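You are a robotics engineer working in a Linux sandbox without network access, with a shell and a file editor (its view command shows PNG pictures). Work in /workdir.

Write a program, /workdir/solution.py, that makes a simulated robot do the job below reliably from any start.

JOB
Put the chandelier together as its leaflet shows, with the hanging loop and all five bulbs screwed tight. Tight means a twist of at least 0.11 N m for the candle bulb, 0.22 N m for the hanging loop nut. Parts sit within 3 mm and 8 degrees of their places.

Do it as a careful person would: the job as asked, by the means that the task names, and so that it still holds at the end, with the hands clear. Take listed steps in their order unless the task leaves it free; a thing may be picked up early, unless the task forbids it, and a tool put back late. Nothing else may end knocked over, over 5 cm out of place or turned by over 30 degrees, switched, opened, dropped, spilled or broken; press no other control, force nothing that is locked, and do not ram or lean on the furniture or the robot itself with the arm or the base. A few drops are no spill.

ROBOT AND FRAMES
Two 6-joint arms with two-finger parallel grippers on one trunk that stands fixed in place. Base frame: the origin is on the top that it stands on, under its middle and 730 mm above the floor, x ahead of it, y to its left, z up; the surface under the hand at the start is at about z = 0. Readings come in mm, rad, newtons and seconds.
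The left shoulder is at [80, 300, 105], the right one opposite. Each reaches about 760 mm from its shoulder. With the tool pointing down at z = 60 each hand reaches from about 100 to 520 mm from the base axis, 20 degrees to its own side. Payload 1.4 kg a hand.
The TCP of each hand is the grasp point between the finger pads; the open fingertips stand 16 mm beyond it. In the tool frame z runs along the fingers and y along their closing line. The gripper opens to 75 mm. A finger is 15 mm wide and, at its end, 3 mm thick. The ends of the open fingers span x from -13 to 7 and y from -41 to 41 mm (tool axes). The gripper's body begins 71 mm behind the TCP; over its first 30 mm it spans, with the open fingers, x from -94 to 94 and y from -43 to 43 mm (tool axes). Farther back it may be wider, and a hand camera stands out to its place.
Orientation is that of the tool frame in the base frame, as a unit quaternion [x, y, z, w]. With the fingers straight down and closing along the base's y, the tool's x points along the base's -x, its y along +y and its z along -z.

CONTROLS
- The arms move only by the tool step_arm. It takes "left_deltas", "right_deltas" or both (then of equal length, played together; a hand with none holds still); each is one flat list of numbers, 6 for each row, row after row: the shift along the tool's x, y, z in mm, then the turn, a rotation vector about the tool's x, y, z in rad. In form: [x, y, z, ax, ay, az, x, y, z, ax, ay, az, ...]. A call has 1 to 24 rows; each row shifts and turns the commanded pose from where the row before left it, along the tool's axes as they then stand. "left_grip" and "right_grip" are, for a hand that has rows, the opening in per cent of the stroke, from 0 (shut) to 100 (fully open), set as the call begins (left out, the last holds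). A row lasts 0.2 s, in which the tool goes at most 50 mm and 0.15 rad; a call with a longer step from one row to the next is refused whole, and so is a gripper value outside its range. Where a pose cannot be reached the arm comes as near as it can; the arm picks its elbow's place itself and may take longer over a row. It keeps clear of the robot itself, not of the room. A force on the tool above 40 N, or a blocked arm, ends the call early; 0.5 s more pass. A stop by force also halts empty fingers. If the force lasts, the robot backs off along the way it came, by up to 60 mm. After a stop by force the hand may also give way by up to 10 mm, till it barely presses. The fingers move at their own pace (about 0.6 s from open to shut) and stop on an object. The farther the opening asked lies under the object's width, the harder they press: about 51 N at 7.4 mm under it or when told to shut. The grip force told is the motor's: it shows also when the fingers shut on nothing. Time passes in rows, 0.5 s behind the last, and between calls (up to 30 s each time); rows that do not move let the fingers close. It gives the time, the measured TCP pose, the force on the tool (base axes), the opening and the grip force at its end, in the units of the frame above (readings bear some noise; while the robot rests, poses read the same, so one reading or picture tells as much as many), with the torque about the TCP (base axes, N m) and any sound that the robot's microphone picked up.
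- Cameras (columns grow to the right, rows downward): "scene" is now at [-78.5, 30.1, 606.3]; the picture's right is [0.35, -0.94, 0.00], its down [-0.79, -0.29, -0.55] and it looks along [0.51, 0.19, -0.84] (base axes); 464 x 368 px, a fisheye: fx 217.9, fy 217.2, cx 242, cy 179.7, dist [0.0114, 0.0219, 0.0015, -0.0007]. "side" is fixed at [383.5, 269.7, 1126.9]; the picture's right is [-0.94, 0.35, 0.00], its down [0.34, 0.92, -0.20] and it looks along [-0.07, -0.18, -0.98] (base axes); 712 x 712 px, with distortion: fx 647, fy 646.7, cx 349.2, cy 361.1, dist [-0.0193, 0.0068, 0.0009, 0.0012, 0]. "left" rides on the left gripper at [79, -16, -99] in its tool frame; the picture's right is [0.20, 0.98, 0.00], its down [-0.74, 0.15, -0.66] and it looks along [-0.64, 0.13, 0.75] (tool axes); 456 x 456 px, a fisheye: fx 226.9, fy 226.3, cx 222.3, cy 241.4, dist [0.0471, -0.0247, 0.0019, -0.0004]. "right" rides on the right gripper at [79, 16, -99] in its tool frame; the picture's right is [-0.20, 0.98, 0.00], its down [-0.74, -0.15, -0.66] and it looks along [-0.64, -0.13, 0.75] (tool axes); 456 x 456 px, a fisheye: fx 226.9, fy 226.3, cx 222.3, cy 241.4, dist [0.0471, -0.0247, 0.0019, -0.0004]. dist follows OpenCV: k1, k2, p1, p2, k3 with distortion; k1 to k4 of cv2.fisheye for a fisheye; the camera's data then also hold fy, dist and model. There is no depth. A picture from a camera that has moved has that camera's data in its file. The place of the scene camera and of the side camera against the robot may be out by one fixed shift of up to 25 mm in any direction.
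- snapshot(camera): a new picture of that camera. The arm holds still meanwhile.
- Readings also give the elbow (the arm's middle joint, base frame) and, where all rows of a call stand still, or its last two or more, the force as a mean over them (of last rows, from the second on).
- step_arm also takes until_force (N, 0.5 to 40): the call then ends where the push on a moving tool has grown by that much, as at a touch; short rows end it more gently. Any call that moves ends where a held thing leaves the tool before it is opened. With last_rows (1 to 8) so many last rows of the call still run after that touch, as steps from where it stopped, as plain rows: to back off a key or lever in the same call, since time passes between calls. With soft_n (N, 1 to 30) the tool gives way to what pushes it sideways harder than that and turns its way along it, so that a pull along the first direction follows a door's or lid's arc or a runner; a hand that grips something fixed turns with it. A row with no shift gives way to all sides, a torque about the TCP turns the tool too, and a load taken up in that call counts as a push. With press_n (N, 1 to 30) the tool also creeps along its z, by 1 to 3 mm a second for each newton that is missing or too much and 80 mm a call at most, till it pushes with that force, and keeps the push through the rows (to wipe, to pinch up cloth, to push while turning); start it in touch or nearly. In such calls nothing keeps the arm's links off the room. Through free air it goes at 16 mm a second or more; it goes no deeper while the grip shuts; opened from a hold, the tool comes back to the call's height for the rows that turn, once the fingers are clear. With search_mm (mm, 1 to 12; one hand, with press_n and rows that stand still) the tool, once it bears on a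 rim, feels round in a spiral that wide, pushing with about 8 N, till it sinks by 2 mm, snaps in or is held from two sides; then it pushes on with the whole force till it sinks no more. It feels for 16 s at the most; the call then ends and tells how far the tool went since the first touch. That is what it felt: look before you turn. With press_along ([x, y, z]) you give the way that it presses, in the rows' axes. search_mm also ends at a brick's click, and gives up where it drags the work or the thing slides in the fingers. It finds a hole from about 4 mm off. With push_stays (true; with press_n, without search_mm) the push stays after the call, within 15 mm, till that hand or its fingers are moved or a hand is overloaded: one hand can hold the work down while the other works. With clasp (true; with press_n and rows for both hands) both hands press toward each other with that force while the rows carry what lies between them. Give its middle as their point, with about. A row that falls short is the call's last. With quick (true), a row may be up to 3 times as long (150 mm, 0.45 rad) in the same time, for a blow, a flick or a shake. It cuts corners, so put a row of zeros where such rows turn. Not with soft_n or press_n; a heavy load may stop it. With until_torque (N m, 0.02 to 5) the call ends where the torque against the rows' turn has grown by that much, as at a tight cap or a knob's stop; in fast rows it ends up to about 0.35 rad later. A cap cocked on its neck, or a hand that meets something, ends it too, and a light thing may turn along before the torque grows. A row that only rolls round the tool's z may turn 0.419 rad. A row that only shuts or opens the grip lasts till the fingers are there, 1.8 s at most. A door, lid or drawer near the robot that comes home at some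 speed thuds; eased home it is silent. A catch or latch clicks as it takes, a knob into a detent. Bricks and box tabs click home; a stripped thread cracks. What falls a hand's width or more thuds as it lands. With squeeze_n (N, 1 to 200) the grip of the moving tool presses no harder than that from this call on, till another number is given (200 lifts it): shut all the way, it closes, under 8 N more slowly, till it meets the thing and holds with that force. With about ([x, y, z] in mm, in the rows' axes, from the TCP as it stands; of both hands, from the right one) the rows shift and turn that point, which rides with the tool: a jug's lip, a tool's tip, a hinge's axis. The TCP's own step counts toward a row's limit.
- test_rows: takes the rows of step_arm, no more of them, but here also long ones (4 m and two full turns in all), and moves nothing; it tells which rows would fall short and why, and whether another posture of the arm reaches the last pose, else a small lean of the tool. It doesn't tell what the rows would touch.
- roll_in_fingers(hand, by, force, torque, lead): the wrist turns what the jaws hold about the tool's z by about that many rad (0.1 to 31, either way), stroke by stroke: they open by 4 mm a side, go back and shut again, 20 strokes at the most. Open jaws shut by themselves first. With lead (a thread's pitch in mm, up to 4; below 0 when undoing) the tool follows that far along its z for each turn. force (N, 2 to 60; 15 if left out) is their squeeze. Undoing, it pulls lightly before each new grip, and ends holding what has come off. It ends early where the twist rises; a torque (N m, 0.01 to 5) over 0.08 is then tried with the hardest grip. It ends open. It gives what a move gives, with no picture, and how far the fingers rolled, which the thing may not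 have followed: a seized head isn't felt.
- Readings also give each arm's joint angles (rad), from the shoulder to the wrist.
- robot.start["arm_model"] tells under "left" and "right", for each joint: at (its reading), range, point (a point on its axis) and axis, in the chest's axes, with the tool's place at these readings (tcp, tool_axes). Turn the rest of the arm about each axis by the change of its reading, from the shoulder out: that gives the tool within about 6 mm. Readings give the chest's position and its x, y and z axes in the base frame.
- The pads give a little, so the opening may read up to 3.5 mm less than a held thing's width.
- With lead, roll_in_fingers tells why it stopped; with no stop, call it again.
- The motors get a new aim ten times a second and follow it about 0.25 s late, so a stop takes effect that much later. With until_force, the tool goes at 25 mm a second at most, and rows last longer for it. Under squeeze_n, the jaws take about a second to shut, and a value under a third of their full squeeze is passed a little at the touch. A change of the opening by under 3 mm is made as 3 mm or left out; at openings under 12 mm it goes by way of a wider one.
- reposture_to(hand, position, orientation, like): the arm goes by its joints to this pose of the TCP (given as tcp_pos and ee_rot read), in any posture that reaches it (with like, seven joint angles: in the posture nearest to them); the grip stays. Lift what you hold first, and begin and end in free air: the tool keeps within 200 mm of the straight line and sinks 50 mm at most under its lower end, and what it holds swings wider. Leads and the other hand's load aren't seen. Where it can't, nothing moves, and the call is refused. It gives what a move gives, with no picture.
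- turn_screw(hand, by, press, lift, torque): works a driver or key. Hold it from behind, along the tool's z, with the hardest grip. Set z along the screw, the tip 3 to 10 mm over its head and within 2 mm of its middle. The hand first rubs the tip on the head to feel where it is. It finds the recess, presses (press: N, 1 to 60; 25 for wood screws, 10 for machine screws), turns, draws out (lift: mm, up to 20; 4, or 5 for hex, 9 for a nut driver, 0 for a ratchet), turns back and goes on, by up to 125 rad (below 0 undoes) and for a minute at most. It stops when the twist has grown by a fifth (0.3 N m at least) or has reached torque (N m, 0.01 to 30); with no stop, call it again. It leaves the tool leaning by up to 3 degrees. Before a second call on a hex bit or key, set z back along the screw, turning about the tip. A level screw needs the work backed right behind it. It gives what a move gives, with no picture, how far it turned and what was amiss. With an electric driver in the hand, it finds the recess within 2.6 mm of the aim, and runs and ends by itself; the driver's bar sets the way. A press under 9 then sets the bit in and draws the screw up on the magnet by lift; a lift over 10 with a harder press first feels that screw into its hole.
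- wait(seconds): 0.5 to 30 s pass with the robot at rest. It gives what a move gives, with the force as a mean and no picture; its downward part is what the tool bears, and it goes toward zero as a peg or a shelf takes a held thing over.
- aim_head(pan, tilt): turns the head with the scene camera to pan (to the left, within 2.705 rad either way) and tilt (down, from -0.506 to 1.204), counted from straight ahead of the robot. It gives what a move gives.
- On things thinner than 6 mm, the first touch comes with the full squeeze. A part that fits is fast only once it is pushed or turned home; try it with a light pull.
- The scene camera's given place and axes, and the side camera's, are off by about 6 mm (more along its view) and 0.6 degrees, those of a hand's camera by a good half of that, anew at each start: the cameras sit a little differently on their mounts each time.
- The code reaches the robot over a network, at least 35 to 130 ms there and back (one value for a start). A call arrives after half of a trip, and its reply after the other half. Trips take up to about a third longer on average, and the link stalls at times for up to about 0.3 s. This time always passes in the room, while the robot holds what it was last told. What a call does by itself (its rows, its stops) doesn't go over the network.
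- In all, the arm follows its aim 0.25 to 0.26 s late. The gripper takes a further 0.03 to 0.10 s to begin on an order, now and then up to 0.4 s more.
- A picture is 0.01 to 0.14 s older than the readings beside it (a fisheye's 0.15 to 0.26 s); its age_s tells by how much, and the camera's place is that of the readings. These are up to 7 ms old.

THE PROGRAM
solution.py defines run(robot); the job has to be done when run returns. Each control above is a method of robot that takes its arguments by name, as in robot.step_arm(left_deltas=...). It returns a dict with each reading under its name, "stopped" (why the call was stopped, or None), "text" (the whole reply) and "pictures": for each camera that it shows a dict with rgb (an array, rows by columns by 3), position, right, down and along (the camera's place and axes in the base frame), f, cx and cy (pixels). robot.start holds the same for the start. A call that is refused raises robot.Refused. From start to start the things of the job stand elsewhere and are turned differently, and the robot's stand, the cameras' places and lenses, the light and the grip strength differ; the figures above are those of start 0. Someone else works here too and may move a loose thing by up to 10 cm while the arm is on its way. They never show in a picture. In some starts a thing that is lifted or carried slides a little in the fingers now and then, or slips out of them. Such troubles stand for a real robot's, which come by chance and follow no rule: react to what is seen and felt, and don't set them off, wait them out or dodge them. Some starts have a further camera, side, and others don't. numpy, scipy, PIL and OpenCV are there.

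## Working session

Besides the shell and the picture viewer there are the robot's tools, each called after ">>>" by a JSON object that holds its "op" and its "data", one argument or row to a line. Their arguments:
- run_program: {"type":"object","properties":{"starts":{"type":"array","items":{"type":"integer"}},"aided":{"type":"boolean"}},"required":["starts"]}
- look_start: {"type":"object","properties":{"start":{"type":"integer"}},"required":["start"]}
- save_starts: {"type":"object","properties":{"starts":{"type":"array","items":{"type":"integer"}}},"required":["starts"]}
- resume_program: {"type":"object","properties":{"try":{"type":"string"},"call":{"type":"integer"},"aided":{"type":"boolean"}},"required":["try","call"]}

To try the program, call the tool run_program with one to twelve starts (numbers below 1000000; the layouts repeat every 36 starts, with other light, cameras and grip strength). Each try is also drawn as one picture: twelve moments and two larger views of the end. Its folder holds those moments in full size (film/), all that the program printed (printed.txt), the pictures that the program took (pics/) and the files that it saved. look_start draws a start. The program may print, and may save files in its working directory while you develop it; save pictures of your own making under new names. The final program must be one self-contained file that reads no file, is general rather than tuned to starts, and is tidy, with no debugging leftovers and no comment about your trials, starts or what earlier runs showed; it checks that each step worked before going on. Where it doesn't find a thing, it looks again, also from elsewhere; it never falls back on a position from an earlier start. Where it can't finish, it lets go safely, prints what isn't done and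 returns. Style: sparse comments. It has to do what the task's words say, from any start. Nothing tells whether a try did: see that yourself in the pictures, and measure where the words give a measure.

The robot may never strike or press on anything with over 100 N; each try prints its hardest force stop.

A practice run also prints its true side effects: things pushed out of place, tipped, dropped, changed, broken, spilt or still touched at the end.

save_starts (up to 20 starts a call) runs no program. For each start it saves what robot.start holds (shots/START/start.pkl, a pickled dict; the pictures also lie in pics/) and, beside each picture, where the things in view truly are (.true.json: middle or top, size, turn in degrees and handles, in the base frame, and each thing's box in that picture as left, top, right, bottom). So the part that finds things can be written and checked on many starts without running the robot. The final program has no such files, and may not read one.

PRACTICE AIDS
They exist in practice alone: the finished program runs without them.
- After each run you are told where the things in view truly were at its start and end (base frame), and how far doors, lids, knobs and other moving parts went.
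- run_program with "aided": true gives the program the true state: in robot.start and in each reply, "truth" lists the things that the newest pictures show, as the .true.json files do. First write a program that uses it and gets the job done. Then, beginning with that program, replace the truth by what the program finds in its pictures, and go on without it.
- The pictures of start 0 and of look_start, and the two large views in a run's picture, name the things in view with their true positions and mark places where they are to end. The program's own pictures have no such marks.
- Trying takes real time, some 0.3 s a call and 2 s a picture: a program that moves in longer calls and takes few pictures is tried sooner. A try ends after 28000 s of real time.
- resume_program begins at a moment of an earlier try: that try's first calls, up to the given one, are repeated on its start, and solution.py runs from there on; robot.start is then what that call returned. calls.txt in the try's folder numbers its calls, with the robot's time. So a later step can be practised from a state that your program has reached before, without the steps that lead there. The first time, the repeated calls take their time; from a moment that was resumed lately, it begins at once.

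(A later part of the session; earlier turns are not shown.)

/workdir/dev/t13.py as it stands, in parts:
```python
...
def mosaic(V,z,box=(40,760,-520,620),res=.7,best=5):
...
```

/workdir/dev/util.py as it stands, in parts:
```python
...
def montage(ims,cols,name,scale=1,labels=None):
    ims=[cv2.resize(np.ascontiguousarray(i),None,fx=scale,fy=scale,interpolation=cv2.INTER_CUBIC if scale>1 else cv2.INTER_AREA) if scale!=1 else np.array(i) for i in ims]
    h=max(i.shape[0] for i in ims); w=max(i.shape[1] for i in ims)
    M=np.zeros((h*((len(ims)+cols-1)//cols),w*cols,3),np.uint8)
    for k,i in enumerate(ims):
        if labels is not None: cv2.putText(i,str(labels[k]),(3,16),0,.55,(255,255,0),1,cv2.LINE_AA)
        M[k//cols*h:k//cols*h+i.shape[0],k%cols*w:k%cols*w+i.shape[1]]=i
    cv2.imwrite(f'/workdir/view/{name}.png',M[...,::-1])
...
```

View /workdir/view/a.png

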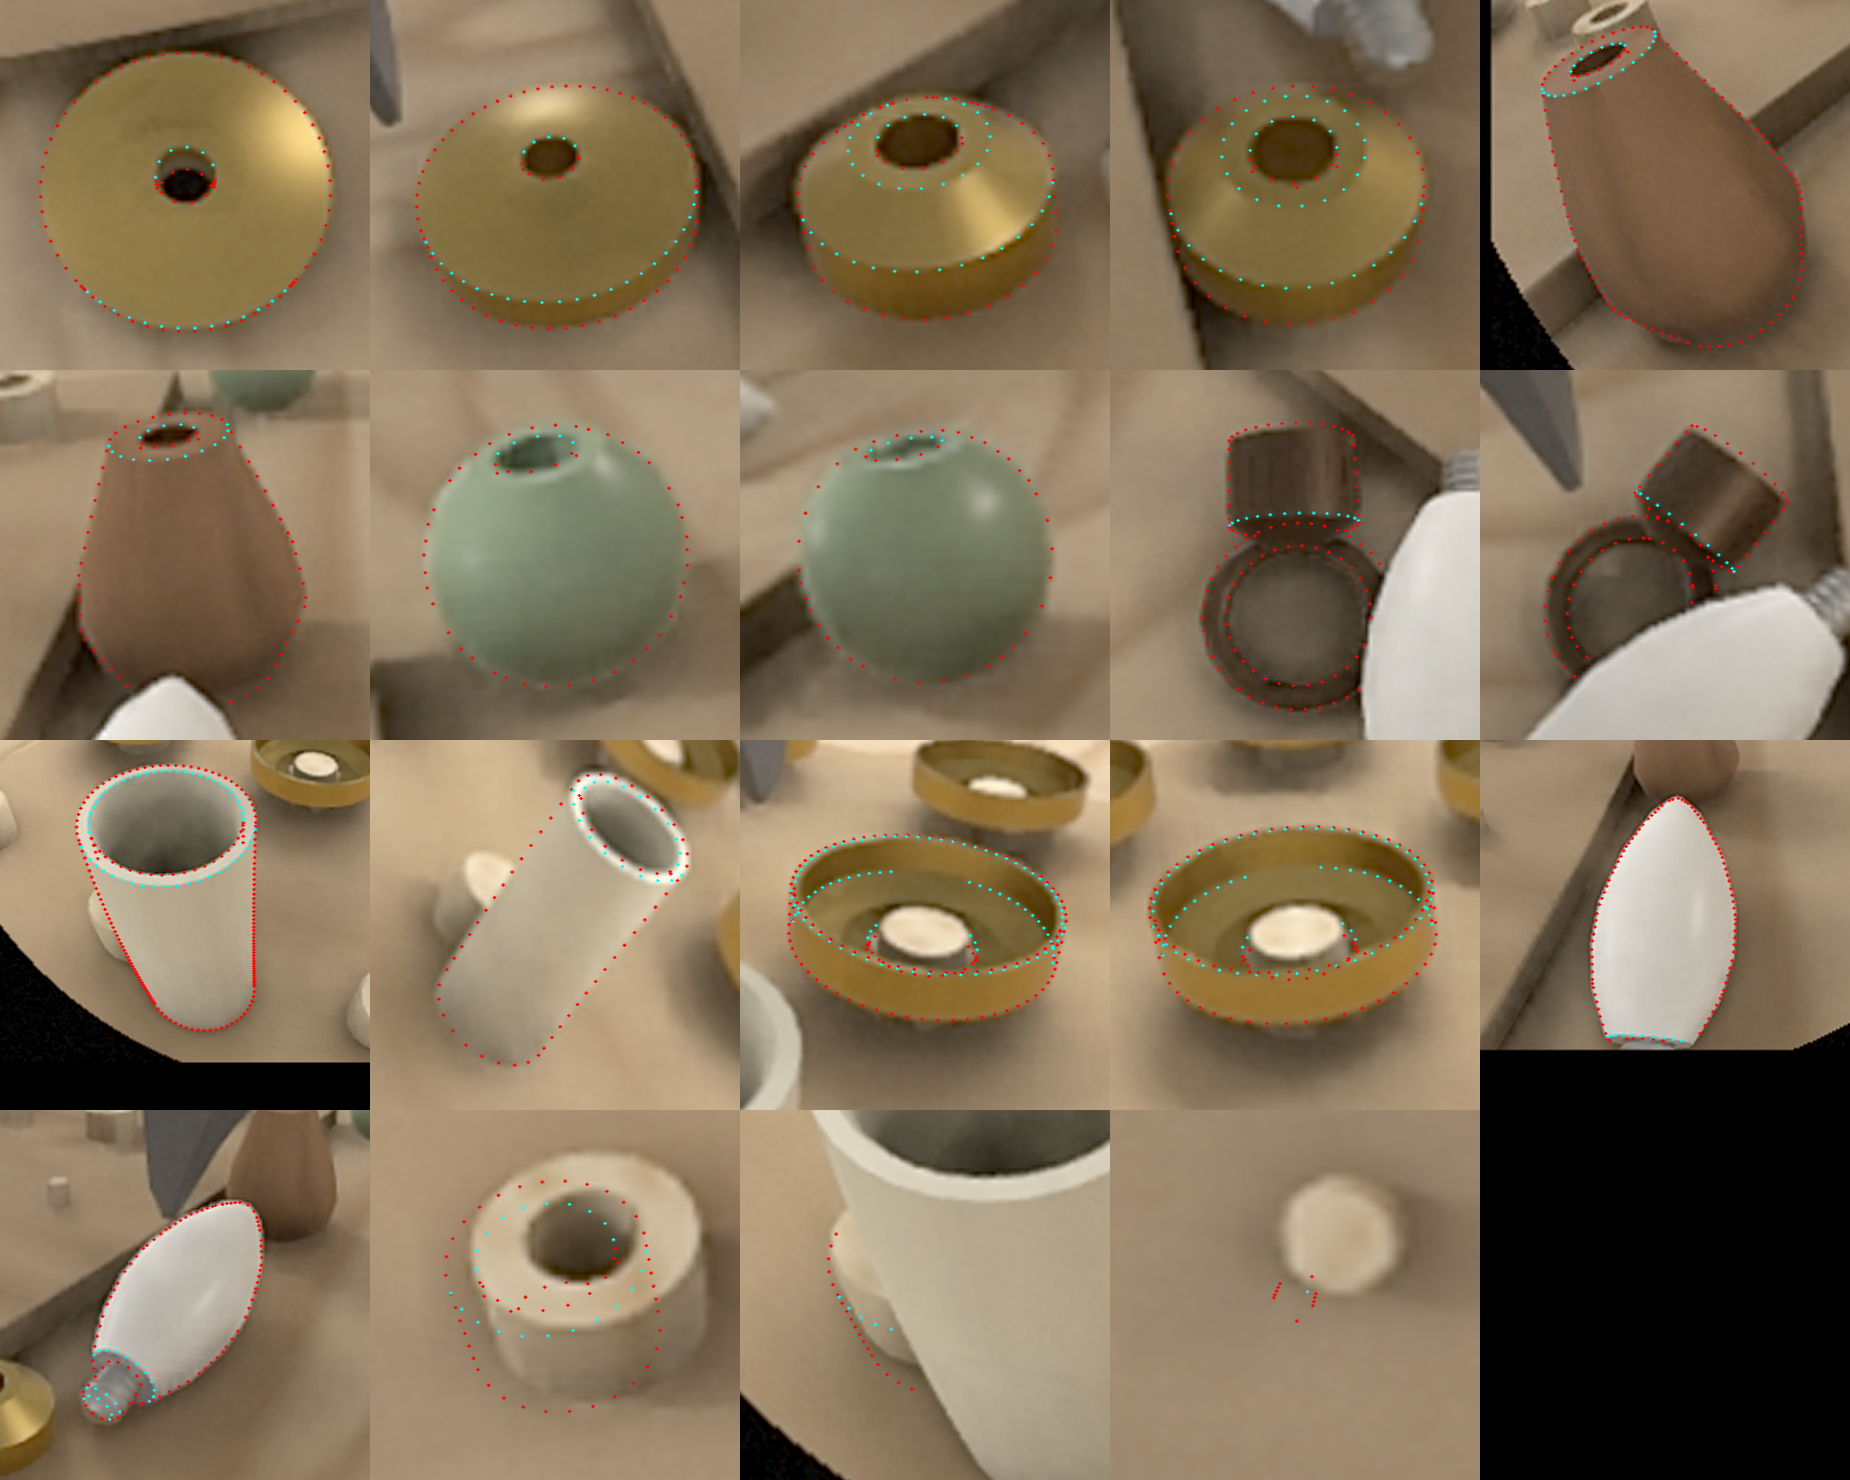

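```bash
cd /workdir/dev; cat > t16.py <<'E'
from t14 import *
montage([mosaic(V,27.,(200,520,250,510),.5,3),mosaic(V,27.,(200,520,-330,-70),.5,3)],2,'a')
E
python3 t16.py
```

```text
(no output)
```

View /workdir/view/a.png

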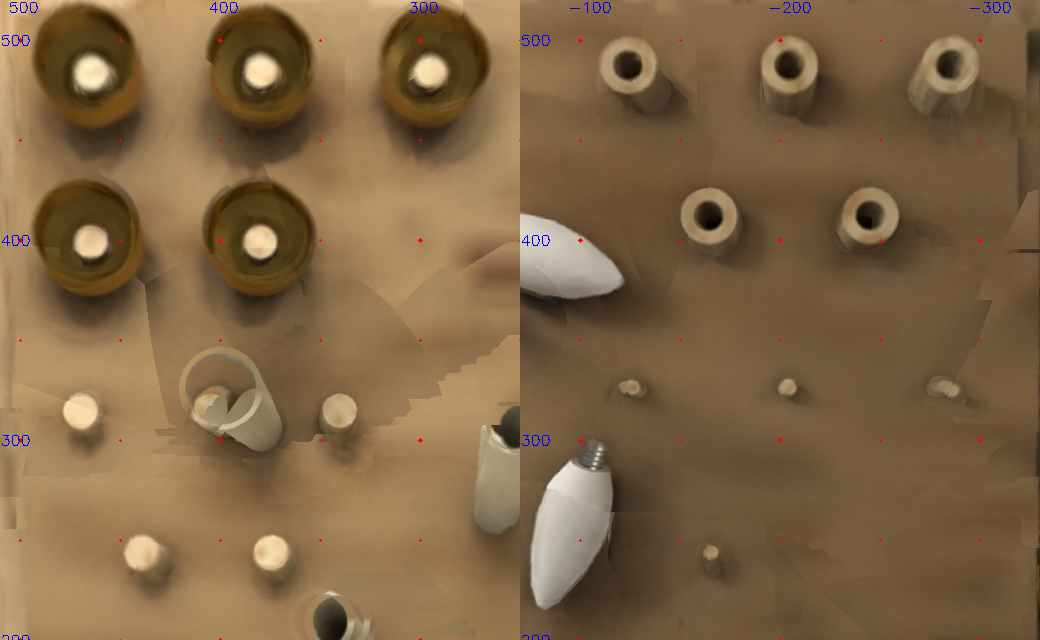

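```bash
cd /workdir && ls -la . src dev runs && cat src/a_geometry.py src/b_shapes.py
```

```text
.:
total 44
drwxr-xr-x  9 agent agent 4096 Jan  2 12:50 .
drwxr-xr-x 22 root  root  4096 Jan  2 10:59 ..
drwxr-xr-x  3 agent agent 4096 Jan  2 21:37 dev
drwxr-xr-x  2 agent agent 4096 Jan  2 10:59 pics
drwxr-xr-x 17 agent agent 4096 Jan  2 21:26 runs
drwxr-xr-x 42 agent agent 4096 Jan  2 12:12 shots
-rw-r--r--  1 agent agent 1635 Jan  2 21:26 solution.py
drwxr-xr-x  2 agent agent 4096 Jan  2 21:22 src
drwxr-xr-x  3 agent agent 4096 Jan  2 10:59 start0
drwxr-xr-x  2 agent agent 4096 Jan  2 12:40 view

dev:
total 164
drwxr-xr-x 3 agent agent  4096 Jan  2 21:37 .
drwxr-xr-x 9 agent agent  4096 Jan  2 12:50 ..
drwxr-xr-x 2 agent agent  4096 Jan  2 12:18 __pycache__
-rw-r--r-- 1 agent agent 33549 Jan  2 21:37 _all.py
-rw-r--r-- 1 agent agent  4980 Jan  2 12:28 ba.py
-rw-r--r-- 1 agent agent  1063 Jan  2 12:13 cam.py
-rw-r--r-- 1 agent agent   868 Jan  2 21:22 data.py
-rw-r--r-- 1 agent agent  2369 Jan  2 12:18 ex.py
-rw-r--r-- 1 agent agent  2528 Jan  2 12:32 fiterr.py
-rw-r--r-- 1 agent agent  2156 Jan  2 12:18 kin.py
-rw-r--r-- 1 agent agent   792 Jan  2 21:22 plot.py
-rw-r--r-- 1 agent agent  3288 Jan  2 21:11 shapefit.py
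-rw-r--r-- 1 agent agent  1140 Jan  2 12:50 sol.py
-rw-r--r-- 1 agent agent   373 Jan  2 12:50 t1.py
-rw-r--r-- 1 agent agent   786 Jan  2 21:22 t10.py
-rw-r--r-- 1 agent agent   991 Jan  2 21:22 t11.py
-rw-r--r-- 1 agent agent  1621 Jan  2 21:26 t12.py
-rw-r--r-- 1 agent agent  1536 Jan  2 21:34 t13.py
-rw-r--r-- 1 agent agent  4757 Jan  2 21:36 t14.py
-rw-r--r-- 1 agent agent   528 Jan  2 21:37 t15.py
-rw-r--r-- 1 agent agent   110 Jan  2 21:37 t16.py
-rw-r--r-- 1 agent agent   185 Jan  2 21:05 t2.py
-rw-r--r-- 1 agent agent  1198 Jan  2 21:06 t3.py
-rw-r--r-- 1 agent agent  2255 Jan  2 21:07 t4.py
-rw-r--r-- 1 agent agent   521 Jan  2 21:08 t5.py
-rw-r--r-- 1 agent agent   613 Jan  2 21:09 t6.py
-rw-r--r-- 1 agent agent  1032 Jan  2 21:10 t7.py
-rw-r--r-- 1 agent agent  1551 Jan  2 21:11 t8.py
-rw-r--r-- 1 agent agent  1995 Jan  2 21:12 t9.py
-rw-r--r-- 1 agent agent   808 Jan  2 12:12 truth.py
-rw-r--r-- 1 agent agent  3223 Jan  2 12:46 util.py

runs:
total 68
drwxr-xr-x 17 agent agent 4096 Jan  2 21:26 .
drwxr-xr-x  9 agent agent 4096 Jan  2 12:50 ..
drwxr-xr-x  3 agent agent 4096 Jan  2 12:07 002_start1
drwxr-xr-x  4 agent agent 4096 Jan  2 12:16 004_start0
drwxr-xr-x  4 agent agent 4096 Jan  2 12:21 005_start0
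drwxr-xr-x  4 agent agent 4096 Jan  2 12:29 006_start0
drwxr-xr-x  4 agent agent 4096 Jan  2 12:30 006_start36
drwxr-xr-x  4 agent agent 4096 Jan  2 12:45 007_start0
drwxr-xr-x  4 agent agent 4096 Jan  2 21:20 008_start0
drwxr-xr-x  4 agent agent 4096 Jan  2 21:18 008_start1
drwxr-xr-x  4 agent agent 4096 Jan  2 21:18 008_start14
drwxr-xr-x  4 agent agent 4096 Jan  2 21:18 008_start2
drwxr-xr-x  4 agent agent 4096 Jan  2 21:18 008_start22
drwxr-xr-x  4 agent agent 4096 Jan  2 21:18 008_start7
drwxr-xr-x  4 agent agent 4096 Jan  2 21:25 009_start0
drwxr-xr-x  4 agent agent 4096 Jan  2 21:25 009_start36
drwxr-xr-x  4 agent agent 4096 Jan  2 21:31 010_start0

src:
total 52
drwxr-xr-x 2 agent agent 4096 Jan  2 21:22 .
drwxr-xr-x 9 agent agent 4096 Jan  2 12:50 ..
-rw-r--r-- 1 agent agent 4937 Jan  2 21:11 a_geometry.py
-rw-r--r-- 1 agent agent 9528 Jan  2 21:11 b_shapes.py
-rw-r--r-- 1 agent agent 3207 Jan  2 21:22 c_parts.py
-rw-r--r-- 1 agent agent 9511 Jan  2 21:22 d_vision.py
-rw-r--r-- 1 agent agent 6366 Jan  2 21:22 e_model.py
"""Assembles the chandelier with two soft arms, guided by the hand cameras.

Known shapes are fitted to edges in the pictures. This calibrates the arms, finds the
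parts, and lines a held part up with its seat. Lengths are mm and angles rad.
"""
import itertools
from functools import cached_property

import cv2
import numpy as np
from scipy.spatial import ConvexHull
from scipy.spatial.transform import Rotation

cv2.setNumThreads(1)

# ---------------------------------------------------------------- geometry

UP = np.array([0.0, 0.0, 1.0])
EYE = np.eye(4)
norm = np.linalg.norm


def unit(v):
    v = np.asarray(v, float)
    return v / (norm(v, axis=-1, keepdims=True) + 1e-12)


def wrap(angle):
    return (angle + np.pi) % (2 * np.pi) - np.pi


def turn(axis, angle):
    """Rotation about coordinate axis 0, 1 or 2, as a pose; angle may be an array."""
    angle = np.asarray(angle, float)
    T = np.tile(EYE, angle.shape + (1, 1))
    i, j = (axis + 1) % 3, (axis + 2) % 3
    T[..., i, i] = T[..., j, j] = np.cos(angle)
    T[..., j, i] = np.sin(angle)
    T[..., i, j] = -T[..., j, i]
    return T


def shift(x, y=None, z=None):
    p = np.asarray(x, float) if y is None else np.stack(np.broadcast_arrays(x, y, z), -1)
    T = np.tile(EYE, p.shape[:-1] + (1, 1))
    T[..., :3, 3] = p
    return T


def inverse(T):
    out = np.zeros_like(T)
    out[..., :3, :3] = np.swapaxes(T[..., :3, :3], -1, -2)
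    out[..., :3, 3] = -np.einsum("...ji,...j->...i", T[..., :3, :3], T[..., :3, 3])
    out[..., 3, 3] = 1
    return out


def apply(T, points):
    return np.asarray(points, float) @ T[:3, :3].T + T[:3, 3]


def twist(x):
    """The pose with shift x[:3] and rotation vector x[3:]."""
    T = shift(x[:3])
    T[:3, :3] = cv2.Rodrigues(np.array(x[3:6], float))[0]
    return T


def untwist(T):
    return np.r_[T[:3, 3], Rotation.from_matrix(T[:3, :3]).as_rotvec()]


def nudged(T, x):
    """T shifted by x[:3] and turned about its own origin by x[3:], both in outer axes."""
    out = twist(np.r_[0, 0, 0, x[3:6]]) @ T
    out[:3, 3] = T[:3, 3] + x[:3]
    return out


def offset(A, B):
    """The x for which nudged(A, x) is B."""
    return np.r_[B[:3, 3] - A[:3, 3], Rotation.from_matrix(B[:3, :3] @ A[:3, :3].T).as_rotvec()]


def along(point, axis):
    """A pose at point with its z along axis and its x level."""
    z = unit(axis)
    x = np.cross(UP, z)
    x = unit(x) if norm(x) > 1e-6 else np.array([1.0, 0, 0])
    T = shift(point)
    T[:3, :3] = np.stack([x, np.cross(z, x), z], 1)
    return T


def angle_between(a, b):
    return np.arccos(np.clip(np.sum(unit(a) * unit(b), -1), -1, 1))


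# ---------------------------------------------------------------- kinematics

SIDES = {"left": 1, "right": -1}
LOW = np.array([-2.5, -1.5, -1.5, -3.05, -1.5, -2.02])
HIGH = np.array([2.5, 2.0, 1.4, -0.07, 1.5, 2.02])
LINKS = [(0, 0, 0), (20, 0, 0), (0, 0, 264), (245, 0, 60), (0, 0, -74), (0, 0, 0)]
AXES = [2, 1, 1, 1, 0, 2]
FLIP = turn(1, np.pi)
FLANGE = shift(-44, 0, -166.25) @ FLIP


def shoulder(side):
    return np.array([60.0, 300.0 * SIDES[side], 105.0])


def link_poses(side, q):
    """The poses of the six links and of the tool; q may hold many postures."""
    q = np.asarray(q, float)
    T, out = shift(shoulder(side)), []
    for i in range(6):
        T = T @ shift(LINKS[i]) @ turn(AXES[i], q[..., i])
        out.append(T)
    return out + [T @ FLANGE]


def forward(side, q):
    return link_poses(side, q)[-1]


def jacobian(side, q):
    poses = link_poses(side, q)
    axes = np.array([T[:3, a] for T, a in zip(poses, AXES)])
    arms = poses[-1][:3, 3] - np.array([T[:3, 3] for T in poses[:6]])
    return np.vstack([np.cross(axes, arms).T, axes.T])


def solve_joints(side, T):
    """Joint angles for tool poses T, and how far each posture stays inside its limits."""
    W = T @ inverse(FLANGE)
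    w = W[..., :3, 3] - shoulder(side)
    q1 = np.arctan2(w[..., 1], w[..., 0])
    M = turn(2, -q1) @ W
    q5 = np.arcsin(np.clip(-M[..., 1, 2], -1, 1))
    pitch = np.arctan2(M[..., 0, 2], M[..., 2, 2])
    q6 = np.arctan2(M[..., 1, 0], M[..., 1, 1])
    x = np.hypot(w[..., 0], w[..., 1]) - 20 + 74 * np.sin(pitch)
    z = w[..., 2] + 74 * np.cos(pitch)
    fore = np.hypot(245, 60)
    c = (x * x + z * z - 264 ** 2 - fore ** 2) / (2 * 264 * fore)
    bend = np.arccos(np.clip(c, -1, 1))
    q2 = np.arctan2(x, z) - np.arctan2(fore * np.sin(bend), 264 + fore * np.cos(bend))
    q3 = bend - np.arctan2(245, 60)
    q = np.stack([q1, q2, q3, pitch - q2 - q3, q5, q6], -1)
    room = np.minimum(q - LOW, HIGH - q).min(-1)
    room = np.minimum(room, np.minimum(bend - 0.3, (np.hypot(w[..., 0], w[..., 1]) - 40) / 200))
    return q, room


def tool_pose(point, heading, tilt, roll=0.0):
    """The tool at point, leaning by tilt from straight down so as to point toward heading."""
    return shift(point) @ turn(2, heading) @ turn(1, -np.asarray(tilt)) @ turn(2, roll) @ FLIP


# ---------------------------------------------------------------- shapes
# distance() is the signed distance of points. outline() gives, for an eye, points on the
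# shape's edges, their outward directions across the line of sight, whether each is an inner
# crease, and the finish that lies inside it.


class Field:
    """Tabulated distance to a line in a plane, negative inside if the line is closed."""
    CELL, RIM = 0.5, 12

    def __init__(self, line, closed):
        self.low = line.min(0) - self.RIM
        self.size = np.ceil((np.ptp(line, axis=0) + 2 * self.RIM) / self.CELL)
        grid = np.stack(np.meshgrid(*[np.arange(n + 1) for n in self.size], indexing="ij"), -1)
        grid = grid * self.CELL + self.low
        ends = np.roll(line, -1, 0)
        d = np.full(grid.shape[:2], 1e9)
        inside = np.zeros(d.shape, bool)
        for a, b in zip(line, ends if closed else ends[:-1]):
            if a[0] or b[0] or not closed:
                t = np.clip((grid - a) @ (b - a) / ((b - a) @ (b - a)), 0, 1)
                d = np.minimum(d, norm(grid - a - t[..., None] * (b - a), axis=-1))
            if closed and a[1] != b[1]:
                cross = a[0] + (grid[..., 1] - a[1]) * (b[0] - a[0]) / (b[1] - a[1])
                inside ^= ((a[1] > grid[..., 1]) != (b[1] > grid[..., 1])) & (grid[..., 0] < cross)
        self.table = np.where(inside, -d, d).astype(np.float32)

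    def __call__(self, u, v):
        u, v = (u - self.low[0]) / self.CELL, (v - self.low[1]) / self.CELL
        i, j = np.clip(u, 0, self.size[0]), np.clip(v, 0, self.size[1])
        d = self.table[(i + 0.5).astype(int), (j + 0.5).astype(int)]
        return d + self.CELL * np.hypot(u - i, v - j)


def spread(lengths, step):
    """Evenly spaced samples on pieces of these lengths: the piece and the fraction of each."""
    counts = np.maximum(np.round(lengths / step), 1).astype(int)
    piece = np.repeat(np.arange(len(counts)), counts)
    first = np.cumsum(counts) - counts
    return piece, (np.arange(len(piece)) - first[piece] + 0.5) / counts[piece]


def joined(outlines):
    return tuple(np.concatenate(x) for x in zip(*outlines))


class Lathe:
    """A turned shape. Its profile of (radius, height) runs anticlockwise."""

    def __init__(self, profile, finish):
        self.line = np.array(profile, float)
        self.finish = finish
        self.steps = np.roll(self.line, -1, 0) - self.line
        self.normals = unit(self.steps[:, ::-1] * [1, -1])
        self.centre = UP * (self.line[:, 1].min() + self.line[:, 1].max()) / 2
        self.radius = norm(self.line - self.centre[1:], axis=1).max()

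    @cached_property
    def field(self):
        return Field(self.line, True)

    def distance(self, p):
        return self.field(np.hypot(p[..., 0], p[..., 1]), p[..., 2])

    def outline(self, eye, step):
        def spun(rz, phi):
            return np.stack([rz[:, 0] * np.cos(phi), rz[:, 0] * np.sin(phi), rz[:, 1]], 1)

        k, t = spread(norm(self.steps, axis=1), step)
        rz, n = self.line[k] + t[:, None] * self.steps[k], self.normals[k]
        c = (n[:, 0] * rz[:, 0] + n[:, 1] * (rz[:, 1] - eye[2])) / (n[:, 0] * norm(eye[:2]) + 1e-9)
        ok = (abs(c) < 1) & (rz[:, 0] > 0)
        half = np.arccos(c[ok])
        phi = np.arctan2(eye[1], eye[0]) + np.r_[half, -half]
        flank, flank_n = spun(np.tile(rz[ok], (2, 1)), phi), spun(np.tile(n[ok], (2, 1)), phi)

        k, t = spread(2 * np.pi * self.line[:, 0], step)
        phi = 2 * np.pi * t
        before, after = self.normals[k - 1], self.normals[k]
        rim, n1, n2 = spun(self.line[k], phi), spun(before, phi), spun(after, phi)
        front1, front2 = ((eye - rim) * n1).sum(1) > 0, ((eye - rim) * n2).sum(1) > 0
        convex = before[:, 0] * after[:, 1] > before[:, 1] * after[:, 0]
        crease = front1 & front2 & ((before * after).sum(1) < 0.8)
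        ok = ((front1 != front2) & convex | crease) & (self.line[k, 0] > 0)
        rim_n = unit(np.cross(np.stack([-np.sin(phi), np.cos(phi), 0 * phi], 1), eye - rim))
        rim_n *= np.where((rim_n * (n1 + n2)).sum(1) < 0, -1, 1)[:, None]
        points = np.r_[flank, rim[ok]]
        return (points, np.r_[flank_n, rim_n[ok]], np.r_[np.zeros(len(flank), bool), crease[ok]],
                np.full(len(points), self.finish))


class Tube:
    """A round bar bent along a line of (x, z)."""

    def __init__(self, line, thick, finish):
        self.line, self.thick, self.finish = np.array(line, float), thick, finish
        self.points = np.insert(self.line, 1, 0, axis=1)
        self.centre = self.points.mean(0)
        self.radius = norm(self.points - self.centre, axis=1).max() + thick

    @cached_property
    def field(self):
        return Field(self.line, False)

    def distance(self, p):
        return np.hypot(self.field(p[..., 0], p[..., 2]), p[..., 1]) - self.thick

    def outline(self, eye, step):
        steps = np.diff(self.points, axis=0)
        k, t = spread(norm(steps, axis=1), step)
        mid = self.points[k] + t[:, None] * steps[k]
        n = np.cross(unit(steps[k]), unit(eye - mid))
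        ok = norm(n, axis=1) > 0.4
        mid, n = np.tile(mid[ok], (2, 1)), np.r_[unit(n[ok]), -unit(n[ok])]
        return mid + self.thick * n, n, np.zeros(len(n), bool), np.full(len(n), self.finish)


class Block:
    """The convex hull of some corners."""

    def __init__(self, corners, finish):
        self.corners, self.finish = np.array(corners, float), finish
        hull = ConvexHull(self.corners)
        self.planes = np.unique(hull.equations.round(6), axis=0)
        self.centre = (self.corners.min(0) + self.corners.max(0)) / 2
        self.radius = norm(self.corners - self.centre, axis=1).max()
        edges = [(*np.delete(hull.simplices[f], i), f, g) for f, row in enumerate(hull.neighbors)
                 for i, g in enumerate(row) if f < g]
        a, b, f, g = np.array(edges).T
        real = (hull.equations[f, :3] * hull.equations[g, :3]).sum(1) < 0.99999
        self.edges = (self.corners[a[real]], self.corners[b[real]],
                      hull.equations[f[real], :3], hull.equations[g[real], :3])

    def distance(self, p):
        return (p @ self.planes[:, :3].T + self.planes[:, 3]).max(-1)

    def outline(self, eye, step):
        k, t = spread(norm(self.edges[1] - self.edges[0], axis=1), step)
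        a, b, n1, n2 = (x[k] for x in self.edges)
        p = a + t[:, None] * (b - a)
        front1, front2 = ((eye - p) * n1).sum(1) > 0, ((eye - p) * n2).sum(1) > 0
        crease = front1 & front2 & ((n1 * n2).sum(1) < 0.8)
        ok = (front1 != front2) | crease
        n = unit(np.cross(b - a, eye - p))
        n *= np.where((n * (n1 + n2)).sum(1) < 0, -1, 1)[:, None]
        return p[ok], n[ok], crease[ok], np.full(ok.sum(), self.finish)


def box(low, high, finish):
    return Block(list(itertools.product(*zip(low, high))), finish)


class Group:
    """Shapes at poses, repeated evenly round the z axis if copies is over 1."""

    def __init__(self, members, copies=1):
        self.members = [(s, T, inverse(T)) for s, T in members]
        self.copies = copies
        self.turns = turn(2, np.arange(copies) * 2 * np.pi / copies)
        centres = np.array([apply(R @ T, s.centre) for R in self.turns for s, T in members])
        radii = np.array([s.radius for _ in self.turns for s, _ in members])[:, None]
        self.centre = ((centres - radii).min(0) + (centres + radii).max(0)) / 2
        self.radius = (norm(centres - self.centre, axis=1) + radii[:, 0]).max()

    def distance(self, p):
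        if self.copies > 1:
            r = np.hypot(p[..., 0], p[..., 1])
            phi = wrap(np.arctan2(p[..., 1], p[..., 0]) * self.copies) / self.copies
            p = np.stack([r * np.cos(phi), r * np.sin(phi), p[..., 2]], -1)
        return np.min([s.distance(apply(back, p)) for s, _, back in self.members], 0)

    def outline(self, eye, step):
        out = []
        for R, (s, T, _) in itertools.product(self.turns, self.members):
            T = R @ T
            p, n, crease, finish = s.outline(apply(inverse(T), eye), step)
            out.append((apply(T, p), n @ T[:3, :3].T, crease, finish))
        return joined(out)


class Thing:
    """A shape at a pose."""

    def __init__(self, shape, pose, kind=None):
        self.shape, self.pose, self.kind = shape, pose, kind

    @property
    def centre(self):
        return apply(self.pose, self.shape.centre)

    @property
    def axis(self):
        return self.pose[:3, 2]

    def distance(self, p):
        return self.shape.distance((p - self.pose[:3, 3]) @ self.pose[:3, :3])

    def hides(self, points, eye, slack=0.4):
        """Which points lie behind this thing as seen from eye."""
        length = norm(eye - points, axis=1)
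        ray = (eye - points) / length[:, None]
        rel = self.centre - points
        mid = (rel * ray).sum(1)
        half = np.sqrt(np.maximum(self.shape.radius ** 2 - (rel * rel).sum(1) + mid ** 2, 0))
        first, last = np.maximum(mid - half, 1.5), np.minimum(mid + half, length - 15)
        near = np.flatnonzero((half > 0) & (last > first))
        out = np.zeros(len(points), bool)
        if len(near):
            t = np.linspace(0, 1, int(min(self.shape.radius / 1.2, 50)) + 4) ** 1.3
            t = first[near, None] + (last - first)[near, None] * t
            p = points[near, None] + t[..., None] * ray[near, None]
            out[near] = (self.distance(p) < np.minimum(t / 40, 1.0) - slack - 0.3).any(1)
        return out
```

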